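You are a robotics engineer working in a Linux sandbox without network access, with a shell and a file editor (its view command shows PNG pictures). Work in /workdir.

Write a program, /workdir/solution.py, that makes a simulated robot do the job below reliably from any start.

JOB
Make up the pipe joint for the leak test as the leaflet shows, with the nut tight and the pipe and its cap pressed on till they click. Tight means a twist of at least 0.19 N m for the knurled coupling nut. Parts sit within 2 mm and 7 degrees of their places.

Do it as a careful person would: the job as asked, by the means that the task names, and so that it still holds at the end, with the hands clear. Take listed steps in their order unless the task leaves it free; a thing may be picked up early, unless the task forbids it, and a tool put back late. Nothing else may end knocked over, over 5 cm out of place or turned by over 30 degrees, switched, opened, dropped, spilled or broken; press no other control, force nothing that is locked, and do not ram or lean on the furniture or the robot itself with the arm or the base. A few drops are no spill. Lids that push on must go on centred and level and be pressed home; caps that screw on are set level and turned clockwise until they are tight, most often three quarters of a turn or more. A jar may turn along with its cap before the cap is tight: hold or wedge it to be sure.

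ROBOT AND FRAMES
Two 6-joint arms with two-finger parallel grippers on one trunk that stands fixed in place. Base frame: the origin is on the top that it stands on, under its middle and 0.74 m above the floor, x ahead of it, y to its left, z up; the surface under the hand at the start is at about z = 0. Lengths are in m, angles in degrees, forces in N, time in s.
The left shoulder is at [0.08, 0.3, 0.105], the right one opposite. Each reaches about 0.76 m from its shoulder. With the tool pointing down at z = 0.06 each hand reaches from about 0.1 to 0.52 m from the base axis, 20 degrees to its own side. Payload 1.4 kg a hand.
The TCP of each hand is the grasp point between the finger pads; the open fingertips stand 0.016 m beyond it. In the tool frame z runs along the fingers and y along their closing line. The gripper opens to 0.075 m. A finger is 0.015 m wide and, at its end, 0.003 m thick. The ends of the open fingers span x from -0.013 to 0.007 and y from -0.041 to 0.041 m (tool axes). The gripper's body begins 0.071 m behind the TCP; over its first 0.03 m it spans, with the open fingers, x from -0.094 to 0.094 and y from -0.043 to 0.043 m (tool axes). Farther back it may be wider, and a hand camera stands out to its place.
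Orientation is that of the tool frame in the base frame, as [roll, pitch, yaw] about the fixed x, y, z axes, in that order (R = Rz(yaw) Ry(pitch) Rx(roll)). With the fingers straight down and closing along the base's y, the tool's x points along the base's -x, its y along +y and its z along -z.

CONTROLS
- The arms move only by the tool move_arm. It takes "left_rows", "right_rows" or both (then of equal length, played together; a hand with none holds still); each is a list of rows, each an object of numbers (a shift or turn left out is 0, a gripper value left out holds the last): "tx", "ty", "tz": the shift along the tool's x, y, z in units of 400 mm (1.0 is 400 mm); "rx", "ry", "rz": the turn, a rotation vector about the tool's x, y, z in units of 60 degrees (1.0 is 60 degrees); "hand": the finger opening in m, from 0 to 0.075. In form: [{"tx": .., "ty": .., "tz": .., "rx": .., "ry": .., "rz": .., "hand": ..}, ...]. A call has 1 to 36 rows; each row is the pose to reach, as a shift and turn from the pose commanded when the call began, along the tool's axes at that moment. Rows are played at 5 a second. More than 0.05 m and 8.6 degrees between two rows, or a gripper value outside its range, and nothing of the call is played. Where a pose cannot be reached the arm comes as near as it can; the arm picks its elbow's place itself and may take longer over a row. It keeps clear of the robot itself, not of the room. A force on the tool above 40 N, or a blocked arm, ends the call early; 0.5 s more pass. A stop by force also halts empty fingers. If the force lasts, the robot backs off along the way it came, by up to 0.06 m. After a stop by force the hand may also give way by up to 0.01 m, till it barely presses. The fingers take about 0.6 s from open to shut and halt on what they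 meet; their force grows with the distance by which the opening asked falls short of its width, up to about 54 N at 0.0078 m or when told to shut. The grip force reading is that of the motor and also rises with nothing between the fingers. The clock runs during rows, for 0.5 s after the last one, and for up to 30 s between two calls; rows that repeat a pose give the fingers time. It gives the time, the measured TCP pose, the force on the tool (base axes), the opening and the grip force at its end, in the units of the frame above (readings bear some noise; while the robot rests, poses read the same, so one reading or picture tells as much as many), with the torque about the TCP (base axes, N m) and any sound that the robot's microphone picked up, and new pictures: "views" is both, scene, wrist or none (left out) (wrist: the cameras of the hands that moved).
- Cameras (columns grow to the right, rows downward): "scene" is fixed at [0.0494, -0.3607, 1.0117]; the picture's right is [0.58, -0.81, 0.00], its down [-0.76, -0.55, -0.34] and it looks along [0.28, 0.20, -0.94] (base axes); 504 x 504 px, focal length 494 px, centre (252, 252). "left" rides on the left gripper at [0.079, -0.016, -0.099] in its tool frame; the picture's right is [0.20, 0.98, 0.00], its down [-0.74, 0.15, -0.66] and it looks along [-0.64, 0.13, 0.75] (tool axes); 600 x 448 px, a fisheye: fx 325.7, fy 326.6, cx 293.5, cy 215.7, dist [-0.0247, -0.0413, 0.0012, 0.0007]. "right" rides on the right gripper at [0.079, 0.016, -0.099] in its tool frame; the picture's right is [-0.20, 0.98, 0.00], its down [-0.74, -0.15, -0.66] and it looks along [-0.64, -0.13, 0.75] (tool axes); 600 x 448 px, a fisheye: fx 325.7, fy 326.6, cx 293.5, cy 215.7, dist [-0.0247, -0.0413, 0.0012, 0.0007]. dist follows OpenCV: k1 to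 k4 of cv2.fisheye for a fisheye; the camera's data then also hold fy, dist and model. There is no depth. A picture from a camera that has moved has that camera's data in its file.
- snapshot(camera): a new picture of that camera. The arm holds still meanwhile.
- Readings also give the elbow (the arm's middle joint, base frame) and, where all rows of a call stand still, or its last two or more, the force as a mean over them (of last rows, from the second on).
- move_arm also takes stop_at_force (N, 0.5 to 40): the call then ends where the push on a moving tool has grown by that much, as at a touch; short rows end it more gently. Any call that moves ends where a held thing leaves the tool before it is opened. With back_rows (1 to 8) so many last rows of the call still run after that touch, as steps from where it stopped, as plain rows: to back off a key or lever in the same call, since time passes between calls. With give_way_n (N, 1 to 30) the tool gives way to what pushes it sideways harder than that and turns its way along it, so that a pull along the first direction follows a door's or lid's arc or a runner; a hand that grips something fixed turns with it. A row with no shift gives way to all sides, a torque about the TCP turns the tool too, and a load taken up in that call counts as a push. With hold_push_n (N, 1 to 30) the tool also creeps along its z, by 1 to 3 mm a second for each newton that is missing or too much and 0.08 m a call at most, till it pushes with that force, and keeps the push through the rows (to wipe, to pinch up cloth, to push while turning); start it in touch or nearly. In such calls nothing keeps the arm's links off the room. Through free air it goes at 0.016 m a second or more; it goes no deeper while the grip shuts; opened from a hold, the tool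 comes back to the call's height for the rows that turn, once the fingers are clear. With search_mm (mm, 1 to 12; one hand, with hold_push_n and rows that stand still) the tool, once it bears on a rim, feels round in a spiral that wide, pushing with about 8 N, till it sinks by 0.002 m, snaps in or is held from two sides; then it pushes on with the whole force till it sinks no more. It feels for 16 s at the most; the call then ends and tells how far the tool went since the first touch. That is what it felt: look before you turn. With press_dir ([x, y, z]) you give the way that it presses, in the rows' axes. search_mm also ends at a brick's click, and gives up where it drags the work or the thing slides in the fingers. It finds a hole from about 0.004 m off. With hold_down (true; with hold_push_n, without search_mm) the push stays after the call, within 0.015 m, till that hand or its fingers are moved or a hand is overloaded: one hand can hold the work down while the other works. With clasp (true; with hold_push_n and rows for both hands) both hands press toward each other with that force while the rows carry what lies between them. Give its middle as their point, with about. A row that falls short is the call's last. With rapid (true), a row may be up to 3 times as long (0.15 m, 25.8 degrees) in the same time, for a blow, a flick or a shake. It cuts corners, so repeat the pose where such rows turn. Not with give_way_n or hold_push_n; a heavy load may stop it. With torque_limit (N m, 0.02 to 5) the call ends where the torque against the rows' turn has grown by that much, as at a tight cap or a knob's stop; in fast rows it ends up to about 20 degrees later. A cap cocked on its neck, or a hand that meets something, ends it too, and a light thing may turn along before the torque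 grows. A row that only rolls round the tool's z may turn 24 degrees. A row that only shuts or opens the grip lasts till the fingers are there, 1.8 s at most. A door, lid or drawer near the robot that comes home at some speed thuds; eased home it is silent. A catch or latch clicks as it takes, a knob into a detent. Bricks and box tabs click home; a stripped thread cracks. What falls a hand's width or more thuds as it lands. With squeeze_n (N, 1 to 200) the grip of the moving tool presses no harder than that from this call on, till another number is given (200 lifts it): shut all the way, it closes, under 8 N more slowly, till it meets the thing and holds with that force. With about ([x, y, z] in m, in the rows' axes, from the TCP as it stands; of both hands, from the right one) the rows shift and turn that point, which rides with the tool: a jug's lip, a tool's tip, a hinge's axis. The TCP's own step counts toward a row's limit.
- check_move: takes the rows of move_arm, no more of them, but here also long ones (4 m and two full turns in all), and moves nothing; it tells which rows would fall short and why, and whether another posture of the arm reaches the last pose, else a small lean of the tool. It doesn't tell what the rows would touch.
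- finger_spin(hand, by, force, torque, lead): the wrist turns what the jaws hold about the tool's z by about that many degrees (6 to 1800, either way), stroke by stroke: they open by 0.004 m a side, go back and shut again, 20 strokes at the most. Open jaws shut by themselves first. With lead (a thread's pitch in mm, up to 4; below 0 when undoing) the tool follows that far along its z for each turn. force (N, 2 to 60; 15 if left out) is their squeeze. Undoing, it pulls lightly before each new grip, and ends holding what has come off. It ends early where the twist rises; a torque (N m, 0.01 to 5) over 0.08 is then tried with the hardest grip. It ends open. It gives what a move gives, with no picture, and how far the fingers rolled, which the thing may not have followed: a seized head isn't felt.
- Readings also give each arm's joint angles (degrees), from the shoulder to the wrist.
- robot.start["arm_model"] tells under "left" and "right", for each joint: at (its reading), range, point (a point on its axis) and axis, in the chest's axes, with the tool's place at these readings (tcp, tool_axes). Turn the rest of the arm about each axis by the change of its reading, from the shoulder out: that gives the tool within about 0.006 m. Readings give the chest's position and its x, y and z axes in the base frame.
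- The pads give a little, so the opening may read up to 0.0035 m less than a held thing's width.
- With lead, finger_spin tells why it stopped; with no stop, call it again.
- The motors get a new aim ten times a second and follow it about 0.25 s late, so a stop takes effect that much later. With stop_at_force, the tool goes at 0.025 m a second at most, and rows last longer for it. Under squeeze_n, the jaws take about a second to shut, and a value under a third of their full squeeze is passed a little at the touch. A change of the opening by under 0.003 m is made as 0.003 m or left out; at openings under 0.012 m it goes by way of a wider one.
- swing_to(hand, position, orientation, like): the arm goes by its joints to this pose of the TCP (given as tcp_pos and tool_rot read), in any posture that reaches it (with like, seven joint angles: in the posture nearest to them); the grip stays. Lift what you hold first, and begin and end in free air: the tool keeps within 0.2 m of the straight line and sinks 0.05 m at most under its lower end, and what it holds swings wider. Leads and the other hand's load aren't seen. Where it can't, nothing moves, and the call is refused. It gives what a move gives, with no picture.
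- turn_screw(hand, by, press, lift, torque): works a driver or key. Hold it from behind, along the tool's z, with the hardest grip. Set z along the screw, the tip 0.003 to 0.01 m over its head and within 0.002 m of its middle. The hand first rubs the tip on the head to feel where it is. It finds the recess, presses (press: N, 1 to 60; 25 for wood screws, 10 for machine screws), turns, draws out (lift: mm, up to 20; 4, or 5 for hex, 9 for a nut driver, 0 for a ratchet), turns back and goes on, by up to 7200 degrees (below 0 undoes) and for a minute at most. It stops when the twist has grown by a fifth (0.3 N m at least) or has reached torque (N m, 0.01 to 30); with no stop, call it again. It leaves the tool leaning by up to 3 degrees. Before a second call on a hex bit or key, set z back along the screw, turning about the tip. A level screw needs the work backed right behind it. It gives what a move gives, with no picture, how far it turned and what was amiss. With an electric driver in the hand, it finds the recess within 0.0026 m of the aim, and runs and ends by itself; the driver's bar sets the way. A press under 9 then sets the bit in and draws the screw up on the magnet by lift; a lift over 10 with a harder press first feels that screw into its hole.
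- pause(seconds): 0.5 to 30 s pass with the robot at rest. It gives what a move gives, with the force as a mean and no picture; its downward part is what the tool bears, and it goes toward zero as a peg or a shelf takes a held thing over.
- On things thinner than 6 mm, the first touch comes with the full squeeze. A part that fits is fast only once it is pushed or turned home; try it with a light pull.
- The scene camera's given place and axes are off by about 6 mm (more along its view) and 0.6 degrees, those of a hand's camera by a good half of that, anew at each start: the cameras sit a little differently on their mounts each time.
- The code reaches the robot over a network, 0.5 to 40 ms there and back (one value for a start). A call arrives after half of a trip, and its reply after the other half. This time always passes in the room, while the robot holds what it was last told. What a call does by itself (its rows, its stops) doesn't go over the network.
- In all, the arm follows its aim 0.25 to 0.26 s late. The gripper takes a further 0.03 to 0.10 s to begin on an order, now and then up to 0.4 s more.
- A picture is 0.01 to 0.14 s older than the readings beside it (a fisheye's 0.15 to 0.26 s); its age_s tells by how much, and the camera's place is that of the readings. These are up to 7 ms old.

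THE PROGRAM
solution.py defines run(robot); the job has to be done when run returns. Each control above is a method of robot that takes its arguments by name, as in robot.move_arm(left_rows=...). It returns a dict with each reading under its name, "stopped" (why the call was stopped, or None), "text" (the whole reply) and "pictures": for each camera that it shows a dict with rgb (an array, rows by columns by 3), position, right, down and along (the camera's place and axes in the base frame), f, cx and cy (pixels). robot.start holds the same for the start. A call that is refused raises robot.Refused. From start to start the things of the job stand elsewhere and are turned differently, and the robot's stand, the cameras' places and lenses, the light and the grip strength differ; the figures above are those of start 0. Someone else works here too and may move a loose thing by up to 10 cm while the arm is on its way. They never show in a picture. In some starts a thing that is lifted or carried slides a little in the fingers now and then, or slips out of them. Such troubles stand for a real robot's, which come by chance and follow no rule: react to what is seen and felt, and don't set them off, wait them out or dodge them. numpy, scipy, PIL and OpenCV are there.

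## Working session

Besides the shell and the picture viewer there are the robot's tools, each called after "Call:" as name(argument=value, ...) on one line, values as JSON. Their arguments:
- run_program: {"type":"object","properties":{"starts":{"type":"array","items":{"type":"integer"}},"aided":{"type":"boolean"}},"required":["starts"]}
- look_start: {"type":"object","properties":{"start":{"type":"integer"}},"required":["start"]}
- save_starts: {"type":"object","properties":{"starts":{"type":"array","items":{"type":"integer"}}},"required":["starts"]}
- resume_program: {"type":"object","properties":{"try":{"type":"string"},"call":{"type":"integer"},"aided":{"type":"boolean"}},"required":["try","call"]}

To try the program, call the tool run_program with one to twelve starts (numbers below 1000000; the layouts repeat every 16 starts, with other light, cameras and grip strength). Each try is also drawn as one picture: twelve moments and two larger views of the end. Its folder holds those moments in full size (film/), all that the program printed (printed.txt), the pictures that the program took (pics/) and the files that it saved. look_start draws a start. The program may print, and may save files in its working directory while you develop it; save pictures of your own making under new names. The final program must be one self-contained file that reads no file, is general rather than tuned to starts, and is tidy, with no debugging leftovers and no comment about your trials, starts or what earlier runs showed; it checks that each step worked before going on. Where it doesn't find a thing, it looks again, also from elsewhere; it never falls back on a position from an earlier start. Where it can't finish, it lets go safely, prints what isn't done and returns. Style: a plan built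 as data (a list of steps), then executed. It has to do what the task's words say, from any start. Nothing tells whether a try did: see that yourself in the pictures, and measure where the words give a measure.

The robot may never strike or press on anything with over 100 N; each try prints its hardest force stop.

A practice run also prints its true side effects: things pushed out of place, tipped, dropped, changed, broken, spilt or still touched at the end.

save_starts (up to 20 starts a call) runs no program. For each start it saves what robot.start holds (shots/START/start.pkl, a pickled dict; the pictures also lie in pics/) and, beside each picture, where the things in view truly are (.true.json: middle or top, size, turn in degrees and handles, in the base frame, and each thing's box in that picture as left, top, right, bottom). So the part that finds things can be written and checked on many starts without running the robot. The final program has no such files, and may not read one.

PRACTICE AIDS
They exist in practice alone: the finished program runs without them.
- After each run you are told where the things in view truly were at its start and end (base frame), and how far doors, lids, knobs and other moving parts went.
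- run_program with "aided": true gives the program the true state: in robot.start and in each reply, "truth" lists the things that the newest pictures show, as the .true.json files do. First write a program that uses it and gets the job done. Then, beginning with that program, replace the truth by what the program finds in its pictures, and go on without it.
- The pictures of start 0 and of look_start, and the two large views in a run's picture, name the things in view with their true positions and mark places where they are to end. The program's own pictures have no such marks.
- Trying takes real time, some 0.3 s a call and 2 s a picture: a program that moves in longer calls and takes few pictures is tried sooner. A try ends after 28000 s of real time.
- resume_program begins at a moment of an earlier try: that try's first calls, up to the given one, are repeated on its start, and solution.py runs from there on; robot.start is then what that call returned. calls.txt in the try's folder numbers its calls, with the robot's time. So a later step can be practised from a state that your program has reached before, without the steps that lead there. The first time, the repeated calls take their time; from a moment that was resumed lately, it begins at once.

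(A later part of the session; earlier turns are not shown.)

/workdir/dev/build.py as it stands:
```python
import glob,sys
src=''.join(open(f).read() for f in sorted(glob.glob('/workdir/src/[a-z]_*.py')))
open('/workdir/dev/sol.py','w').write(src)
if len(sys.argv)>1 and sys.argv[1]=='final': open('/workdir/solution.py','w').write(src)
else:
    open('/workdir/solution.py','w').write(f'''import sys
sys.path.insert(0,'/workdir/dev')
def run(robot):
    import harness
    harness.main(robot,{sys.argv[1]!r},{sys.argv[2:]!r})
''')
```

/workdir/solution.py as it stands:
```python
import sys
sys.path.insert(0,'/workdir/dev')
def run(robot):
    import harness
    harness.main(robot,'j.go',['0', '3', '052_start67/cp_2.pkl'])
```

```bash
cd /workdir; cat src/g_job.py
```

```text
# ---------------------------------------------------------------- finding the parts and picking them up

class Part:
    """How a part is held: its width, and the height on it that comes to lie depth beyond the TCP; all in mm."""

    def __init__(self, board, width, height, depth):
        self.board = board
        self.width, self.height, self.depth = width * MM, height * MM, depth * MM


PARTS = {
    "pipe": Part("coupling board", 25, 100, 4),
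    "nut": Part("coupling board", 54, 24, 9),
    "cap": Part("coupling board", 38.8, 22, 5),
    "seal": Part("ring board", 34, 3, 4.5),
    "grip ring": Part("ring board", 34.4, 2, 5),
    "liner": Part("ring board", 24.4, 26, 11),
    "thrust ring": Part("ring board", 33.7, 6, 15),
}
# Where the hand goes to look: heading, distance from the arm's base, height and tilt.
LOOKOUTS = {
    "stand": [(17, 0.22, 0.2, 12), (-5, 0.22, 0.2, 12), (40, 0.24, 0.2, 12), (15, 0.3, 0.2, 20)],
    "ring board": [(51, 0.31, 0.2, 15), (58, 0.35, 0.18, 18), (43, 0.36, 0.19, 18), (68, 0.3, 0.2, 15),
                   (33, 0.3, 0.2, 15), (50, 0.44, 0.18, 28), (50, 0.22, 0.2, 12)],
    "coupling board": [(-28, 0.23, 0.2, 12), (-36, 0.26, 0.2, 15), (-18, 0.27, 0.2, 15), (-50, 0.25, 0.2, 15),
                       (-5, 0.24, 0.2, 12), (-28, 0.36, 0.2, 22)],
}
SOCKET_TOP, PIPE_TOP = 0.085, 0.160
BOARD_TOP, PLATE_TOP = SHAPES["board"].height, SHAPES["stand"].plate.height
SEAL_PINCH = 0.032
# The most that the tool may lean (degrees) with its fingertips near the table.
LOW_TILT = 38
# Points on a finger and on the gripper's body, in the tool frame.
TIP = 0.018
FINGER = np.array([(x, y, z) for z, back, y in ((18, -13, 3), (8, -20, 5), (-2, -26, 7), (-12, -33, 9), (-40, -48, 25))
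                   for x in np.linspace(back, 7, 4) for y in (0, y)]) * MM
BODY = np.array([(x, y, -71) for x in np.linspace(-94, 94, 11) for y in (-43, -15, 15, 43)]) * MM


def gap(points, posts):
    """The least distance between points and upright posts."""
    across = np.linalg.norm(points[:, None, :2] - posts[:, :2], axis=-1) - posts[:, 2]
    return np.maximum(across, points[:, 2:] - posts[:, 3]).min(initial=1.0)


class Picker:
    """Finds parts, picks them up and carries them."""

    def __init__(self, robot):
        self.hand = Hand(robot)
        self.scene = Scene(self.hand)
        self.done = []  # the steps done, each named after its thing
        self.held = self.pinch = None
        self.left_at = {}  # where the hand was when a part left it

    # ---- getting about

    def underside(self, tool):
        """How high the held part's lowest point is with the tool at that pose."""
        return SHAPES[self.held].span(tool @ self.scene[self.held].pose)[0]

    def raised(self, poses):
        """The poses, each lifted till the hand and what it holds are clear of all that stands near it."""
        posts = self.scene.posts()
        lowest = 0.02 if "stand" in self.scene else PIPE_TOP if "pipe" in self.done else SOCKET_TOP
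        for pose in poses:
            hang = max(TIP, pose.p[2] - self.underside(pose)) if self.held else TIP
            near = np.maximum(np.linalg.norm(pose.p[:2] - posts[:, :2], axis=1) - posts[:, 2] - 0.1, 0)
            floor = (posts[:, 3] - 1.2 * near).max(initial=lowest) + hang + 0.014
            yield pose.shifted(max(0, floor - pose.p[2]) * UP)

    def travel(self, goal):
        """Goes to a pose, over whatever stands in the way."""
        start = self.hand.tool
        self.hand.move(*self.raised([start] + between(start, goal, 0.03)), goal)

    def lookout(self, heading, distance, height, tilt):
        base = self.hand.chain.points[0] * [1, 1, 0]
        return Pose(base + turn(heading * DEG * UP) @ [distance, 0, height], facing(heading, tilt))

    def beside(self, place, back, height, tilt, swing=0):
        heading = self.hand.heading_of(place) + swing
        return Pose(place * [1, 1, 0] + turn(heading * DEG * UP) @ [-back, 0, height], facing(heading, tilt))

    def look_from(self, goal):
        self.travel(*self.raised([goal]))
        self.scene.look()

    # ---- finding

    def search(self, name, views):
        """Seeks a part from one view after another, and takes a closer look at what it finds."""
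        scene = self.scene
        for view in views:
            self.look_from(view)
            if scene.find(name, fallen=True):
                self.look_from(self.beside(self.grip_point(name), 0.03, 0.17, 15))
                if scene.sees(name) or scene.find(name, fallen=True):
                    return True
        return False

    def survey(self, name):
        """Finds a part's board afresh, with all that is still on it; says whether the part is among that."""
        scene, board = self.scene, PARTS[name].board
        names = [board] + [n for n, part in PARTS.items() if part.board == board and n not in self.done]
        for n in names:
            scene.drop(n)
        for count, lookout in enumerate(LOOKOUTS[board]):
            self.look_from(self.lookout(*lookout))
            for n in names:
                if n not in scene or (scene[n].support > 5 and scene[n].match < 0.4):
                    scene.find(n)
            if name in scene and count >= (1 if all(n in scene for n in names) else 2):
                break
        return name in scene

    def locate(self, name):
        """Looks for a part where it left the hand, then on its board, then everywhere else."""
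        near = [self.beside(self.left_at[name], back, 0.2, 12, swing)
                for back, swing in ((0.05, 0), (0.05, 35), (0.05, -35), (-0.03, 0))] if name in self.left_at else []
        everywhere = [self.lookout(*lookout) for lookouts in LOOKOUTS.values() for lookout in lookouts]
        if not (self.search(name, near) or self.survey(name) or self.search(name, everywhere)):
            raise Trouble(f"the {name} was not found")

    # ---- picking up

    def grip_point(self, name):
        """Where a part is to be held; one that is upside down, by its middle."""
        thing = self.scene[name]
        return thing.pose((thing.shape.height / 2 if slant(thing.pose) > 120 else PARTS[name].height) * UP)

    def gripping(self, name, point, swing, tilt):
        """The tool's pose for holding a part at that point."""
        R = facing(self.hand.heading_of(point) + swing, tilt)
        return Pose(point - PARTS[name].depth * R[:, 2], R)

    def grasp_pose(self, name, swing, tilt):
        """The tool's pose for taking a part, with the fingertips clear of what it rests on."""
        thing = self.scene[name]
        pose, low = self.gripping(name, self.grip_point(name), swing, tilt), thing.shape.span(thing.pose)[0]
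        on_stand = np.linalg.norm((thing.pose.p - self.scene["stand"].pose.p)[:2]) < 0.08 and low > PLATE_TOP - 0.005
        floor = PLATE_TOP if on_stand else BOARD_TOP if low > BOARD_TOP / 2 else 0
        return pose.shifted(max(0, floor + (-0.4 if name == "seal" else 2.4) * MM - pose(FINGER)[:, 2].min()) * UP)

    def room(self, name):
        return min(WIDE, PARTS[name].width + 0.014)

    def miss(self, pose):
        """By how many mm the arm falls short of a pose."""
        return self.hand.reading_at(pose, margin=4 * DEG)[2] / MM

    def grips(self, name):
        """The swings and tilts with which a part may be taken, each with what speaks against it."""
        pose = self.scene[name].pose
        if slant(pose) < 30:
            mouth = self.scene["stand"].pose(((SOCKET_TOP if name == "pipe" else PIPE_TOP) + 0.012) * UP)
            for tilt in range(15, 46, 5):
                above = self.miss(self.gripping(name, mouth + PARTS[name].height * UP, 0, tilt))
                yield from ((swing, tilt, above + tilt / 10) for swing in range(-75, 76, 15))
        elif slant(pose) > 160:
            yield from ((swing, LOW_TILT, 0) for swing in range(-75, 76, 15))
        else:
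            along = np.degrees(np.arctan2(*pose.axis[1::-1])) - self.hand.heading_of(self.grip_point(name))
            for tilt in range(LOW_TILT, -LOW_TILT, -8):
                yield (along + 180) % 360 - 180, -tilt, (LOW_TILT - tilt) / 3
                yield along % 360 - 180, tilt, (LOW_TILT - tilt) / 3

    def choose_grip(self, name, tried):
        """The swing and tilt that keep the hand clear of other things and within its reach."""
        posts = self.scene.posts(but=name)
        points = np.vstack([BODY] + [(FINGER + [0, opening / 2, 0]) * [1, side, 1]
                                     for opening in (self.room(name), PARTS[name].width) for side in (-1, 1)])
        options = []
        for swing, tilt, cost in self.grips(name):
            tight = max(0, 0.007 - gap(self.grasp_pose(name, swing, tilt)(points), posts))
            options.append((cost + abs(swing) / 25 + tight / MM + 3 * sum(abs(swing - s) < 20 for s in tried), swing, tilt))
        best = (np.inf,)
        for cost, swing, tilt in sorted(options):
            if cost < best[0]:
                best = min(best, (cost + 3 * self.miss(self.grasp_pose(name, swing, tilt).shifted(0.03 * UP)), swing, tilt))
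        return best[1:]

    def straddle(self, name, swing, tilt):
        """Brings the open fingers down around a part; says whether it is between them."""
        hand, scene = self.hand, self.scene
        top = SHAPES[name].span(scene[name].pose)[1] - self.grip_point(name)[2] + 0.02
        self.travel(self.grasp_pose(name, swing, tilt).shifted((top + 0.02) * UP))
        scene.look()
        if not scene.sees(name):
            return False
        hand.ease(self.grasp_pose(name, swing, tilt).shifted(top * UP), step=0.008, opening=self.room(name))
        scene.look()
        for within in (0.8, 0.8, 1.2, 1.8, 2.5):
            if not scene.sees(name):
                return False
            hand.ease(self.grasp_pose(name, swing, tilt), step=0.004)
            scene.look()
            miss = self.grasp_pose(name, swing, tilt).minus(hand.tool)
            if np.abs(miss[:3] * [1, 1, 0.7]).max() < within * MM:
                return scene.sees(name)
        return False

    def take_along(self, name):
        """From now on the part is thought to lie midway between the fingers."""
        local = self.hand.tool.inv() @ self.scene[name].pose
        axis = unit(local.axis * [1, 0, 1])
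        self.held = name
        self.pinch = Pose(local(PARTS[name].height * UP) * [1, 0, 1], np.c_[np.cross([0, 1, 0], axis), [0, 1, 0], axis])
        foot = Pose(self.pinch.p - axis * PARTS[name].height, aligning(local.axis, axis) @ local.R)
        self.scene.put(name, self.in_hand(foot))

    def in_hand(self, local, tool=Pose()):
        """The held part as it lay at local, give or take a slide along its axis and a pivot between the pads."""
        height = PARTS[self.held].height * UP
        local = local.shifted(-self.pinch.inv()(local(height))[0] * self.pinch.R[:, 0])
        doubt = np.r_[np.array([0.12, 0.3, 1.5]) * MM, np.array([0.5, 1.5, 0.5]) * DEG]
        return Thing(self.held, tool @ local, doubt, True, tool @ Pose(local(height), self.pinch.R))

    def look_at_held(self):
        """Looks anew at how the part lies in the fingers; says whether it is still there."""
        scene, name = self.scene, self.held
        thing = scene.put(name, self.in_hand(scene[name].pose))
        scene.look(held=True)
        if thing.match < (0.55 if name == "seal" else 0.7):
            tool, others = self.hand.belief.tool_of(scene.shot), scene.stand_ins(but=name)
            trials = [self.in_hand((hinge(thing.pose(PARTS[name].height * UP), [0, pivot * DEG, 0]) @ thing.pose)
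                                   .shifted(slide * MM * self.pinch.axis), tool)
                      for slide in range(-9, 7, 3) for pivot in range(-24, 25, 4)]
            for trial in trials:
                scene.view.refine(trial, (3, 2, 2), others)
            best = max(trials, key=lambda trial: trial.match * trial.support)
            if best.match * best.support > 1.15 * thing.match * thing.support:
                thing = scene.put(name, self.in_hand(tool.inv() @ best.pose))
                scene.refit((3, 2, 2), held=True)
        return thing.match > 0.4 if name == "seal" else self.hand.holds(PARTS[name].width)

    def pinch_seal(self):
        """Pinches the soft seal just so far that it does not clamp a peg inside it."""
        hand = self.hand
        hand.grip(0.031)
        pegged = hand.squeeze > 5
        pinch = hand.opening + 0.4 * MM if pegged else SEAL_PINCH
        for _ in range(8):
            hand.grip(0.0375, rows=2)
            hand.grip(pinch, rows=3)
            if 0.45 < hand.squeeze < 1.9 or not pegged:
                break
            pinch += 0.2 * MM * np.sign(hand.squeeze - 1)

    def lift_seal(self):
        """Draws the seal up; lowers it again if it has slid towards the fingertips."""
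        hand = self.hand
        self.pinch_seal()
        self.take_along("seal")
        low = hand.command
        hand.play(between(low, low.shifted(0.022 * UP), 0.002) + [low.shifted(0.022 * UP)])
        if not hand.stopped and self.look_at_held():
            if self.scene["seal"].pose(PARTS["seal"].height * UP)[2] < self.pinch.p[2] + 5.5 * MM:
                return True
        hand.play(between(hand.command, low, 0.004))
        return False

    def lift(self, name):
        """Shuts the fingers on a part and lifts it clear; says whether it came along."""
        hand = self.hand
        if name == "seal":
            return self.lift_seal()
        hand.grip(0)
        if not hand.holds(PARTS[name].width):
            return False
        self.take_along(name)
        hand.ease(hand.tool.shifted(0.026 * UP), step=0.003, shake=2)
        return self.look_at_held()

    def pick(self, name):
        """Takes a part so that it can go onto the joint; one that has fallen over is first stood up."""
        hand, scene, tried = self.hand, self.scene, []
        for _ in range(6):
            if name not in scene:
                self.locate(name)
            swing, tilt = self.choose_grip(name, tried)
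            fallen = slant(scene[name].pose) > 30
            if self.straddle(name, swing, tilt):
                scene.loosen([n for n in scene.things if n not in self.done + [name]], spread(2, 0.5, 0.2, 1))
                if self.lift(name):
                    if not fallen:
                        return
                    self.set_down()
                    continue
            tried.append(swing)
            self.held = None
            scene.drop(name)
            hand.grip(self.room(name))
            self.back_off()
        raise Trouble(f"the {name} could not be picked up")

    def back_off(self):
        self.hand.move(self.hand.tool.shifted(0.03 * UP), step=0.01)
        self.hand.grip(WIDE)

    # ---- setting down

    def let_go(self):
        name, self.held = self.held, None
        self.left_at[name] = self.hand.tool.p
        self.hand.grip(min(WIDE, PARTS[name].width + 0.012))
        self.scene.drop(name)

    @property
    def held_tilt(self):
        """The tool's tilt at which the held part is upright."""
        axis = self.scene[self.held].pose.axis
        return float(np.degrees(np.arctan2(-axis[0], -axis[2])))

    def free_spot(self):
        """A place on the table beside the stand that is clear of all things and easy to reach."""
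        things = [thing for thing in self.scene.things.values() if not thing.held]

        def merit(spot):
            room = min(np.linalg.norm((thing.pose.p - spot)[:2]) - thing.shape.radius for thing in things)
            return min(room, 0.03) - 0.2 * abs(np.linalg.norm((spot - self.hand.chain.points[0])[:2]) - 0.32)

        return max(self.scene["stand"].pose.p * [1, 1, 0] + circle(0.135, 0, 24), key=merit)

    def set_down(self):
        """Stands the held part on the table, as upright as the hand can hold it there."""
        spot, posts, local = self.free_spot(), self.scene.posts(), self.scene[self.held].pose
        tilt = self.held_tilt if self.held == "pipe" else np.clip(self.held_tilt, -LOW_TILT, LOW_TILT)
        options = []
        for swing in range(-105, 106, 15):
            R = facing(self.hand.heading_of(spot) + swing, tilt)
            pose = Pose(spot - R @ local.p, R)
            pose = pose.shifted(-min(self.underside(pose), pose(FINGER)[:, 2].min()) * UP)
            tight = max(0, 0.02 - gap(pose(BODY), posts)) / MM
            options.append((abs(swing) / 25 + tight + 3 * self.miss(pose.shifted(0.03 * UP)), swing, pose))
        pose = min(options)[2]
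        self.travel(pose.shifted(0.025 * UP))
        self.scene.look()
        self.hand.ease(pose.shifted(-MM * UP), free=False)
        self.let_go()
        self.back_off()
```

```bash
cd /workdir; cat src/h_joint.py; cat dev/j.py dev/harness.py
```

```text
# ---------------------------------------------------------------- making up the joint

class Seat:
    """How a part goes on. Heights are those of its foot over the table (mm), forces are in N.

    It enters at mouth, leaves the fingers at release and ends at home. A tight fit needs force from the start;
    no push is harder than most. The fingertips, opened by tips, can push on its face (mm over its foot).
    """

    def __init__(self, mouth, release, home, face, tips, force=0, most=26, clicks=False, covers=None):
        self.mouth, self.release, self.home, self.face, self.tips = np.array([mouth, release, home, face, tips]) * MM
        self.force, self.most, self.clicks, self.covers = force, most, clicks, covers


SEATS = {
    "pipe": Seat(85, 42, 40, face=120, tips=21, most=4, clicks=True),
    "thrust ring": Seat(159, 87, 75, face=12, tips=27.5, force=10, most=18),
    "grip ring": Seat(160, 92, 87, face=13, tips=27.5, most=12),
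    "nut": Seat(160, 76, 76, face=42, tips=29, most=8, covers="grip ring"),
    "liner": Seat(160, 144, 136.5, face=27, tips=17, force=10),
    "cap": Seat(162, 140, 138, face=34, tips=20, most=4, clicks=True, covers="liner"),
}
SEAL_ON_RIM, NUT_DOWN = 0.1587, 0.067
# The twist on the nut as the motors read it (N m); that includes the joints' friction.
TIGHT = 0.45
# Where a part is tried against its mouth: outward from the arm's base, and to the left.
PECKS = np.array([(0, 0), (0, 0), (0.9, 0), (-0.9, 0), (0, 0.8), (0, -0.8), (1.8, 0), (-1.8, 0), (0.9, 0.8),
                  (-0.9, -0.8), (0.9, -0.8), (-0.9, 0.8)]) * MM


class Job(Picker):
    def __init__(self, robot):
        super().__init__(robot)
        self.heights = {}  # how high the parts that are on the joint stand

    # ---- steering along the joint's axis

    @property
    def axis(self):
        """The foot of the joint's axis: that of the pipe, once it is in."""
        if "pipe" in self.done:
            return self.scene["pipe"].pose @ Pose(-SEATS["pipe"].home * UP)
        return self.scene["stand"].pose

    @property
    def steered(self):
        """In the tool frame: the foot of the held part, or else the point between the fingertips."""
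        return self.scene[self.held].pose if self.held else Pose([0.004, 0, TIP], facing(0, 15).T)

    def aim(self, height, offset=(0, 0)):
        """The tool's pose that puts the steered point at that height, square to the axis."""
        local, base = self.steered, self.axis
        heading = self.hand.heading_of(base.p)
        R = facing(heading, self.held_tilt if self.held else 15)
        R = aligning(R @ local.axis, base.axis) @ R
        return Pose(base(height * UP) + turn(heading * DEG * UP) @ [*offset, 0] - R @ local.p, R)

    def upright(self, height, tilt=0):
        """The tool's pose with the TCP at that height on the axis."""
        return Pose(self.axis(height * UP), facing(self.hand.heading_of(self.axis.p), tilt))

    def on_axis(self, point):
        """Where a point is against the axis: outward from the arm's base, to the left, and up."""
        base = self.axis
        height = (point - base.p) @ base.axis
        return turn(-self.hand.heading_of(base.p) * DEG * UP) @ (point - base(height * UP)) + height * UP

    @property
    def place(self):
        return self.on_axis(self.hand.tool(self.steered.p))

    def bring(self, height, offset=(0, 0), **options):
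        """Eases the steered point to a place on the axis, and returns where it has got to."""
        self.hand.ease(self.aim(height, offset), steady=self.steered.p, **options)
        self.scene.look()
        if self.held and self.held != "seal" and not self.hand.holds(PARTS[self.held].width):
            raise Trouble(f"the {self.held} slipped out")
        return self.place

    def hover(self, height, offset=(0, 0), within=0.5 * MM):
        """Like bring, but tries again, a little less particular each time, till the place is hit."""
        lag = self.hand.lag
        for ease in (1, 1, 1.3, 1.6, 2, 2.4, 2.8):
            if np.linalg.norm((self.bring(height, offset) - [*offset, height]) * [1, 1, 0.25]) < ease * within:
                return
        self.hand.lag = lag

    # ---- setting on

    def check_held(self):
        if not self.look_at_held():
            raise Trouble(f"the {self.held} slipped out")
        part = PARTS[self.held]
        if not 0 < self.held_tilt < 50 or self.held != "seal" and self.steered(part.height * UP)[2] < part.depth - 6 * MM:
            self.set_down()
            raise Trouble("the part has shifted too far in the fingers")

    def fetch(self, name, height):
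        """Picks a part up and carries it to that height over the joint."""
        if self.held not in (None, name):
            self.set_down()
        if not self.held:
            self.pick(name)
        self.hand.sounds = ""
        self.travel(self.aim(height))
        self.check_held()
        if self.scene["pipe" if "pipe" in self.done else "stand"].match < 0.2:
            self.done.remove("stand")
            raise Trouble("the stand is not where it was")

    def thread(self):
        """Feels the held part into its mouth."""
        seat = SEATS[self.held]
        for count, offset in enumerate(PECKS):
            if count % 3 == 1:
                self.hand.move(self.aim(seat.mouth + 0.012), step=0.005)
                self.check_held()
            self.hover(seat.mouth + 0.003, offset)
            place = self.bring(seat.mouth - 0.006, offset, step=0.0015, free=False)
            if place[2] > seat.mouth - 0.003 and seat.force:
                place = self.bring(seat.mouth - 0.006, offset, step=0.0015, free=False, force=14)
            if place[2] < seat.mouth - 0.003:
                return
        raise Trouble(f"the {self.held} would not go on")

    def slide(self, floor, force, most):
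        """Pushes down to that height with as much force as it takes, up to most; returns the height reached."""
        height = self.place[2]
        while height > floor + MM and force <= most:
            goal = max(floor, height - 0.016)
            height, before = self.bring(goal, shake=2.5, free=False, force=force)[2], height
            force = force + 4 if before - height < (before - goal) / 2 else max(0.0, min(force + 2, self.hand.force[2]))
        return self.bring(height, free=False)[2]

    def press(self):
        """Presses the held part down ever harder, till it clicks."""
        hand, rest = self.hand, self.hand.read
        for force in (3, 6, 10, 15, 20, 25, 30, 34):
            pressing = hand.loaded(rest, force)
            hand.play(between(hand.command, pressing, 0.003, 1 * DEG) + [pressing])
            rest = Pose(np.r_[rest.p[:2], hand.read.p[2]], rest.R)
            if hand.clicked:
                break
        hand.play(between(hand.command, rest, 0.005, 2 * DEG))

    def set_on(self, name):
        """Takes a part that is threaded on down to its seat, or near it, and lets it go."""
        seat = SEATS[name]
        self.heights[name] = self.place[2]
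        self.scene.drop(seat.covers)
        self.heights[name] = self.slide(seat.release, seat.force, seat.most)
        if seat.clicks:
            self.press()
        self.let_go()
        if seat.force:
            self.tamp(name)

    def tamp(self, name):
        """Pushes a part that is on the joint home with the fingertips."""
        seat = SEATS[name]
        self.hover(self.heights[name] + seat.face + 0.005, within=0.8 * MM)
        self.hand.grip(seat.tips)
        self.bring(self.heights[name] + seat.face - 0.002, step=0.002, free=False)
        height = self.slide(seat.home + seat.face, 8, 26 if seat.force else seat.most)
        if seat.clicks:
            self.press()
        self.hand.move(self.aim(height + 0.006), step=0.003)
        self.hand.grip(0.05)
        self.heights[name] = height - seat.face

    # ---- checking

    def view_joint(self, height):
        self.look_from(self.beside(self.scene["stand"].pose.p, 0.03, height, 15))

    def measure(self, name, low, high):
        """Looks for a part on the axis between two heights; returns how high it stands, or None."""
        scene, base = self.scene, self.scene["stand"].pose
        scene.drop(name)
        self.heights.pop(name, None)
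        self.view_joint(max(0.2, high + SHAPES[name].height + 0.025))
        others = scene.stand_ins()
        fits = [Thing(name, base @ Pose(height * UP), spread(0.3, 3, 0.5)) for height in np.arange(low, high, 0.003)]
        for fit in fits:
            scene.view.refine(fit, (4, 3, 2), others)
        best = max(fits, key=lambda fit: fit.match * fit.support)
        if best.match > 0.45:
            thing = scene.put(name, Thing(name, base @ Pose(base.inv()(best.pose.p) * UP), spread(0.3, 1.5, 0.4)))
            scene.refit((3, 2, 2))
            self.heights[name] = base.inv()(thing.pose.p)[2]
        return self.heights.get(name)

    def confirm(self, name, home):
        height = self.measure(name, home, home + 0.016)
        if height is None or abs(height - home) > 2.5 * MM:
            raise Trouble(f"the {name} is not in its place")

    def push_again(self, name):
        """If an earlier try left the part on the joint, pushes it home and says so."""
        seat = SEATS[name]
        if not self.held and name in self.left_at and name not in self.heights:
            self.measure(name, seat.home, seat.mouth)
        if name not in self.heights:
            return False
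        self.travel(self.aim(self.heights[name] + seat.face + 0.015))
        self.tamp(name)
        return True

    def sees_seal_on_rim(self):
        self.view_joint(0.2)
        seal = self.scene.put("seal", Thing("seal", self.axis @ Pose(SEAL_ON_RIM * UP), spread(2, 0.6, 5)))
        self.scene.refit((8, 5, 3, 2, 2))
        if seal.match < 0.45 or angle_between(seal.pose.axis, UP) > 12:
            self.scene.drop("seal")
        return "seal" in self.scene

    # ---- the steps

    def find_stand(self, name):
        hand, scene = self.hand, self.scene
        if not self.held:
            scene.look()
            hand.move(hand.tool.shifted(0.06 * UP), opening=WIDE)
        for n in [name, *self.done]:
            scene.drop(n)
        for lookout in LOOKOUTS[name]:
            self.look_from(self.lookout(*lookout))
            if scene.find(name):
                if "pipe" in self.done:
                    scene.put("pipe", Thing("pipe", scene[name].pose @ Pose(SEATS["pipe"].home * UP), spread(3, 0.5, 0.4)))
                for view in ((0.03, 0.16, 10), (0.02, 0.15, 28), (0.02, 0.15, 15, 35)):
                    self.look_from(self.beside(scene[name].pose.p, *view))
                if scene.sees(name):
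                    return
        raise Trouble("the stand was not found")

    def fit(self, name):
        seat = SEATS[name]
        if not self.push_again(name):
            self.fetch(name, seat.mouth + 0.015)
            self.thread()
            self.set_on(name)
        if seat.clicks and not self.hand.clicked:
            raise Trouble(f"the {name} did not click")
        self.confirm(name, seat.home)

    def lay_seal(self, name):
        if not self.held and name in self.left_at and self.sees_seal_on_rim():
            return
        self.fetch(name, PIPE_TOP + 0.015)
        self.hover(PIPE_TOP + 0.002)
        self.bring(SEAL_ON_RIM - 0.3 * MM, step=0.0015, free=False)
        self.let_go()
        if not self.sees_seal_on_rim():
            raise Trouble("the seal did not stay on the pipe")

    def push_over_rim(self, offset):
        """With the held thrust ring, pushes the seal over the pipe's rim and follows it onto the pipe."""
        for force in (20, 24, 27, 30):
            self.hover(PIPE_TOP + 0.0055, offset)
            height = self.bring(PIPE_TOP + 0.001, offset / 2, shake=2.5, free=False, force=force)[2]
            if height < PIPE_TOP - 0.007:
                return
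            self.hand.move(self.aim(PIPE_TOP + 0.005), self.aim(PIPE_TOP + 0.02), step=0.005)
            self.check_held()
            self.hover(PIPE_TOP + 0.0055)
            if self.bring(PIPE_TOP - 0.003, step=0.0015, free=False)[2] < PIPE_TOP + 0.001:
                break
            offset = offset / 2
        self.thread()

    def drive_seal(self, name):
        """Pushes the seal onto the pipe with the thrust ring, and both down into the socket."""
        if not self.push_again(name):
            offset = np.zeros(2)
            if "seal" in self.scene:
                offset = self.on_axis(self.grip_point("seal"))[:2] * 0.7
            self.fetch(name, PIPE_TOP + 0.02)
            self.scene.drop("seal")
            self.push_over_rim(offset)
            self.set_on(name)
        if abs(self.heights[name] - SEATS[name].home) > 0.004:
            raise Trouble("the seal and the thrust ring did not go home")

    def roll(self, middle, angle, push=0.0):
        """Rolls the tool to an angle from its middle pose, bearing down a little; returns the angle read."""
        hand = self.hand
        start = rotvec((middle.inv() @ hand.command).R)[2] / DEG
        angles = np.linspace(start, angle, int(abs(angle - start) / 8) + 2)[1:]
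        hand.play([middle @ Pose(push * UP, turn(a * DEG * UP)) for a in np.r_[angles, angle]])
        return rotvec((middle.inv() @ hand.read).R)[2] / DEG

    def tighten(self, _):
        """Turns the nut clockwise, stroke by stroke, till the twist has risen."""
        hand = self.hand
        hand.move(self.upright(0.185, 12), self.upright(0.13, 5), self.upright(0.107), step=0.015, opening=WIDE)
        self.scene.look()
        hand.ease(self.upright(0.107))
        middle, stiff, tight = hand.command, 0, False
        for _ in range(12):
            hand.grip(0.066, rows=2)
            aim = angle = self.roll(middle, -80)
            hand.grip(0, rows=3)
            while aim < 75 and not tight:
                aim += 4 if hand.torque[2] > 0.14 or stiff else 20
                angle = self.roll(middle, aim, 0.004)
                stiff += hand.torque[2] > 0.3
                tight = hand.torque[2] >= TIGHT or stiff >= 7
            if tight:
                break
        self.roll(middle, angle)
        hand.grip(WIDE)
        self.roll(middle, 0)
        hand.move(self.upright(0.13, 5), self.upright(0.185, 12), step=0.015)
        if not tight:
            raise Trouble("the nut did not come tight")
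        self.confirm("nut", NUT_DOWN)

    def retire(self, _=None):
        """Takes the hand away, empty."""
        if self.held:
            self.set_down()
        self.travel(*self.raised([self.lookout(-22, 0.24, 0.23, 15)]))

    def recover(self):
        """After a trouble: leaves a part that is on the joint there, and gives up one that has gone."""
        if self.held and (self.held in self.heights or not self.look_at_held()):
            self.let_go()
        if not self.held:
            self.hand.grip(WIDE)


# ---------------------------------------------------------------- the plan

Step = namedtuple("Step", "name action text")
PLAN = [
    Step("stand", Job.find_stand, "find the stand"),
    Step("pipe", Job.fit, "press the pipe into the socket till it clicks"),
    Step("seal", Job.lay_seal, "lay the seal on the pipe"),
    Step("thrust ring", Job.drive_seal, "push the seal home with the thrust ring"),
    Step("grip ring", Job.fit, "put the grip ring on"),
    Step("nut", Job.fit, "set the nut on"),
    Step("tight nut", Job.tighten, "screw the nut tight"),
    Step("liner", Job.fit, "push the liner into the pipe"),
    Step("cap", Job.fit, "press the cap on till it clicks"),
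    Step("hand", Job.retire, "take the hand away"),
]
TRIES = 4


def execute(job, plan):
    """Does the first step that is not done, again and again; returns the steps that are left."""
    failures = Counter()
    while True:
        left = [step for step in plan if step.name not in job.done]
        if not left or failures[left[0].name] == TRIES:
            return left
        step = left[0]
        try:
            step.action(job, step.name)
            job.done.append(step.name)
        except (Trouble, job.hand.robot.Refused) as trouble:
            print(f"Trouble with the step '{step.text}': {trouble}.")
            failures[step.name] += 1
            job.recover()


def run(robot):
    job = Job(robot)
    left = execute(job, PLAN)
    if left:
        job.retire()
        print("Not done: " + "; ".join(step.text for step in left) + ".")
    else:
        print("The joint is made up: pipe and cap have clicked, and the nut is tight.")
"""Runs the plan with logging: j.go FIRST LAST [checkpoint]"""
from harness import *
import harness as H, sol
SHORT={'pipe':'marked pipe','nut':'knurled coupling nut','cap':'push-on cap','liner':'pipe liner','seal':'rubber seal'}
def tt(name):
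    t=H.REC.truth.get(SHORT.get(name,name))
    return '' if t is None else 'T(%.0f %.0f z%.0f t%d y%.0f)'%(t['centre'][0]*1e3,t['centre'][1]*1e3,t['foot_top_z'][0]*1e3,t['tilt'],t['yaw'])
JOB=None;NOW=[]
STEP={3:['seal','thrust ring'],7:['liner'],2:['seal']}
def hook():
    if hasattr(Scene,'_hooked'): return
    Scene._hooked=True
    look=Scene.look
    def look2(sc,*a,**k):
        look(sc,*a,**k);j=JOB
        extra=''
        if j and j.held and j.held in sc and 'stand' in sc and ('pipe' in sc or 'pipe' not in j.done):
            l=sc[j.held].pose
            extra='HELD %s loc %s tilt %.1f foot %s %s'%(j.held,l(PARTS[j.held].height*UP)*1e3,angle_between(sc.pose_of(j.held).axis,UP),j.place*1e3,tt(j.held))
        elif j and 'pipe' in j.done and 'pipe' in sc and np.linalg.norm(j.place[:2])<0.01: extra='TIPS %s'%(j.place*1e3)+' '.join(n[:4]+tt(n) for n in PARTS if n!='pipe' and n in NOW)
        say('    look',' '.join(f'{n[:6]}:{t.match:.2f}/{t.support:.0f}' for n,t in sc.things.items() if t.support>3 and t.kind!='board' and (not (j and j.held) or n in (j.held,'pipe') or j.held=='pipe' and n=='stand')),extra)
        draw(sc,'')
    Scene.look=look2
    def wrap(cls,name):
        f=getattr(cls,name)
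        def g(s,*a,**k):
            r=f(s,*a,**k);say('  >',name,*[x for x in a if isinstance(x,(str,int,float))],'->',r if not isinstance(r,Pose) else '');return r
        setattr(cls,name,g)
    f0=Job.sees_seal_on_rim
    def sor(s):
        r=f0(s);say('  > seal_on_rim',r and s.on_axis(s.scene['seal'].pose(0.003*UP))[:2]*1e3,r and '%.2f'%s.scene['seal'].match,tt('seal'));return r
    Job.sees_seal_on_rim=sor
    for n in ('find',): wrap(Scene,n)
    for n in ('choose_grip','straddle','press','pick','slide','thread','measure','tamp','lift','search','survey','set_down','push_over_rim'): wrap(Job,n)
def start(robot,cp=None):
    global JOB
    hook()
    JOB=restore(cp) if cp else Job(robot)
    return JOB
def logged(k,step):
    def action(job,name):
        say('=====',k,step.text,'lag',job.hand.lag*U);NOW[:]=STEP.get(k,[])
        try: step.action(job,name)
        except Trouble as e:
            say('TROUBLE',e);raise
        job.done.append(name);say('   ',*[n+tt(n) for n in job.done[-2:]]);checkpoint(job,str(k));job.done.pop()
    return step._replace(action=action)
def go(robot,first='0',last='99',cp=None):
    job=start(robot,cp)
    left=execute(job,[logged(k,s) for k,s in enumerate(PLAN) if k<=int(last)])
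    if left: job.retire();print('Not done',[s.name for s in left])
import sys,os,pickle,time,traceback,importlib,re
import numpy as np, cv2
import sol
from sol import *
np.set_printoptions(precision=2,suppress=True,linewidth=200)
LOG=None
def say(*a):
    print(*a,file=LOG,flush=True)
U=np.array([1e3,1e3,1e3,1/DEG,1/DEG,1/DEG])
class Rec:
    def __init__(s,robot,n=0):
        s.robot=robot;s.start=robot.start;s.Refused=robot.Refused;s.n=n;s.truth={};s.log=[];s.keep(robot.start)
    def keep(s,r):
        for t in r.get('truth',[]) or []: s.truth[t['name']]=t
    def __getattr__(s,name):
        f=getattr(s.robot,name)
        def call(**kw):
            s.n+=1;r=f(**kw);s.keep(r)
            rr=dict(r);rr['pictures']={k:{**v,'rgb':cv2.imencode('.png',np.asarray(v['rgb']))[1]} for k,v in r.get('pictures',{}).items()}
            s.log.append((s.n,name,kw,rr))
            o={k:v for k,v in kw.items() if not k.endswith('rows')};rows=kw.get('right_rows')
            extra=' | '.join(l for l in r.get('text','').split('\n') if l and not re.match(r'(t:|left_|right_|chest|pict|Pict|truth|right joints allow)',l))
            say(f'#{s.n}',name,len(rows) if rows else '',o,('hand %.4f'%rows[-1]['hand']) if rows and 'hand' in rows[-1] else '','t',r.get('t'),r.get('right_tcp_pos'),'F',r.get('right_ft_force'),'T',r.get('right_ft_torque'),'o',r.get('right_opening'),r.get('right_gripper_force'),extra[:400])
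            return r
        return call
REC=None
def truth(name):
    for k,t in REC.truth.items():
        if k.endswith(name) or (name=='liner' and 'liner' in k): return '%s c=%s tilt=%s z=%s size=%s'%(name,np.array(t['centre'])*1e3,t.get('tilt'),np.array(t.get('foot_top_z',0))*1e3,np.array(t['size'])*1e3)
def draw(scene,tag):
    v=scene.view;k=1.5
    im=cv2.resize((255*(v.rgb/255.)**.7).astype(np.uint8),None,fx=k,fy=k,interpolation=cv2.INTER_CUBIC)
    P=scene.belief.in_view(scene.shot,v,scene.things.values())
    for t,p in P.items():
        v.blind=v.rim if t.held else v.rim|v.hand
        e,uv,n=v.outline(p,P.values())
        if len(e)<2: continue
        s,w=v.find_edges(e,uv,n,2)
        for u,ss,ww in zip(uv,s,w):
            cv2.circle(im,tuple(np.round(((u+.5)*k-.5)*16).astype(int)),8,(0,255,0) if ww>0.2 and abs(ss)<1 else (255,0,255),-1,cv2.LINE_AA,4)
    cv2.putText(im,f'{REC.n} {tag}',(5,20),0,.6,(255,255,0),2)
    cv2.imwrite(f'ov_{REC.n:03d}.jpg',im[:520,:,::-1],[cv2.IMWRITE_JPEG_QUALITY,90])
def report(scene,tag=''):
    say('   look',tag,'slack',scene.shot.slack*U,' '.join(f'{n}:{t.match:.2f}/{t.support:.0f}' for n,t in scene.things.items() if t.support>0))
    draw(scene,tag)
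def checkpoint(state,tag):
    h=state.hand;r=h.robot;h.robot=None;v=state.scene.view;state.scene.view=None
    pickle.dump((state,REC.n,REC.truth),open(f'cp_{tag}.pkl','wb'));h.robot=r;state.scene.view=v
    say('== checkpoint',tag,'call',REC.n)
def restore(path):
    state,REC.n,REC.truth=pickle.load(open('/workdir/runs/'+path,'rb'));state.hand.robot=REC
    return state
def main(robot,script,args):
    global LOG,REC
    LOG=open('log.txt','w');REC=Rec(robot)
    try:
        name,_,fn=script.partition('.')
        getattr(importlib.import_module(name),fn or 'run')(REC,*args)
    except Exception:
        say(traceback.format_exc());print(traceback.format_exc()[-600:])
    pickle.dump((robot.start,REC.log),open('log.pkl','wb'))

class Replay:
    """Gives back the replies of a recorded run."""
    class Refused(Exception): pass
    def __init__(s,run):
        s.start,s.calls=pickle.load(open(f'/workdir/runs/{run}/log.pkl','rb'));s.i=0
    def __getattr__(s,name):
        def call(**kw):
            r=dict(s.calls[s.i][3]);s.i+=1
            r['pictures']={k:{**v,'rgb':cv2.imdecode(v['rgb'],1)} for k,v in r['pictures'].items()}
            return r
        return call
```

```bash
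cd /workdir/dev; python build.py final; cd ..; python -c "import solution"; wc solution.py
```

```text
 1867 10748 88876 solution.py
```

Call:
run_program(starts=[71,72])

```text
start 71: the program ran to its end; ended at 624 s after 462 calls; force stops 0; side effects: none; picture: runs/055_start71/film.png
truly, at the start (base frame, m): fitting stand middle [0.33, -0.2, 0.043], turned -90.0 degrees; rubber seal middle [0.3, 0.04, 0.023], turned -90.0 degrees; thrust ring middle [0.3, 0.12, 0.022], turned -90.0 degrees; grip ring middle [0.39, 0.04, 0.023], turned -90.0 degrees; pipe liner middle [0.364, 0.087, 0.022], turned -6.0 degrees; marked pipe middle [0.405, -0.516, 0.068], turned -86.0 degrees; knurled coupling nut middle [0.315, -0.521, 0.029], turned -86.0 degrees; push-on cap middle [0.399, -0.436, 0.031], turned -86.0 degrees; coupling board middle [0.352, -0.48, 0.014], turned -86.0 degrees; ring board middle [0.345, 0.08, 0.012], turned -90.0 degrees
truly, at the end (base frame, m): fitting stand middle [0.33, -0.2, 0.043], turned -90.0 degrees; rubber seal middle [0.318, -0.201, 0.157], turned -148.0 degrees; thrust ring middle [0.301, 0.119, 0.022], turned -89.0 degrees; grip ring middle [0.392, 0.04, 0.023], turned -89.0 degrees; pipe liner middle [0.365, 0.087, 0.022], turned -5.0 degrees; marked pipe middle [0.317, -0.2, 0.1], turned -31.0 degrees; knurled coupling nut middle [0.315, -0.521, 0.029], turned -86.0 degrees; push-on cap middle [0.399, -0.436, 0.031], turned -86.0 degrees; ring board middle [0.347, 0.079, 0.012], turned -89.0 degrees; coupling board middle [0.352, -0.48, 0.014], turned -86.0 degrees; pipe joint leaflet middle [0.567, -0.164, 0.133], turned -89.0 degrees
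Trouble with the step 'lay the seal on the pipe': the seal did not stay on the pipe.
Trouble with the step 'lay the seal on the pipe': the seal was not found.
Trouble with the step 'lay the seal on the pipe': the seal was not found.
Trouble with the step 'lay the seal on the pipe': the seal was not found.
Not done: lay the seal on the pipe; push the seal home with the thrust ring; put the grip ring on; set the nut on; screw the nut tight; push the liner into the pipe; press the cap on till it clicks; take the hand away.

start 72: the program ran to its end; ended at 761 s after 556 calls; force stops 0; side effects: none; picture: runs/055_start72/film.png
truly, at the start (base frame, m): fitting stand middle [0.33, -0.2, 0.043], turned -90.0 degrees; rubber seal middle [0.3, 0.04, 0.023], turned -90.0 degrees; thrust ring middle [0.3, 0.12, 0.022], turned -90.0 degrees; grip ring middle [0.39, 0.04, 0.023], turned -90.0 degrees; pipe liner middle [0.39, 0.12, 0.022], turned -90.0 degrees; marked pipe middle [0.361, -0.534, 0.068], turned -101.0 degrees; knurled coupling nut middle [0.286, -0.444, 0.029], turned -100.0 degrees; push-on cap middle [0.289, -0.514, 0.031], turned -42.0 degrees; coupling board middle [0.319, -0.485, 0.014], turned -101.0 degrees; ring board middle [0.345, 0.08, 0.012], turned -90.0 degrees
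truly, at the end (base frame, m): fitting stand middle [0.33, -0.2, 0.043], turned -90.0 degrees; rubber seal middle [0.321, -0.199, 0.158], turned -106.0 degrees; thrust ring middle [0.302, 0.121, 0.022], turned -90.0 degrees; grip ring middle [0.392, 0.041, 0.023], turned -90.0 degrees; pipe liner middle [0.392, 0.121, 0.022], turned -90.0 degrees; marked pipe middle [0.317, -0.2, 0.1], turned -53.0 degrees; knurled coupling nut middle [0.285, -0.444, 0.029], turned -101.0 degrees; push-on cap middle [0.288, -0.514, 0.031], turned -42.0 degrees; coupling board middle [0.318, -0.486, 0.014], turned -101.0 degrees; ring board middle [0.348, 0.081, 0.012], turned -90.0 degrees; pipe joint leaflet middle [0.569, -0.164, 0.133], turned -91.0 degrees
Trouble with the step 'lay the seal on the pipe': the seal did not stay on the pipe.
Trouble with the step 'lay the seal on the pipe': the seal was not found.
Trouble with the step 'lay the seal on the pipe': the seal was not found.
Trouble with the step 'lay the seal on the pipe': the seal was not found.
Not done: lay the seal on the pipe; push the seal home with the thrust ring; put the grip ring on; set the nut on; screw the nut tight; push the liner into the pipe; press the cap on till it clicks; take the hand away.
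```

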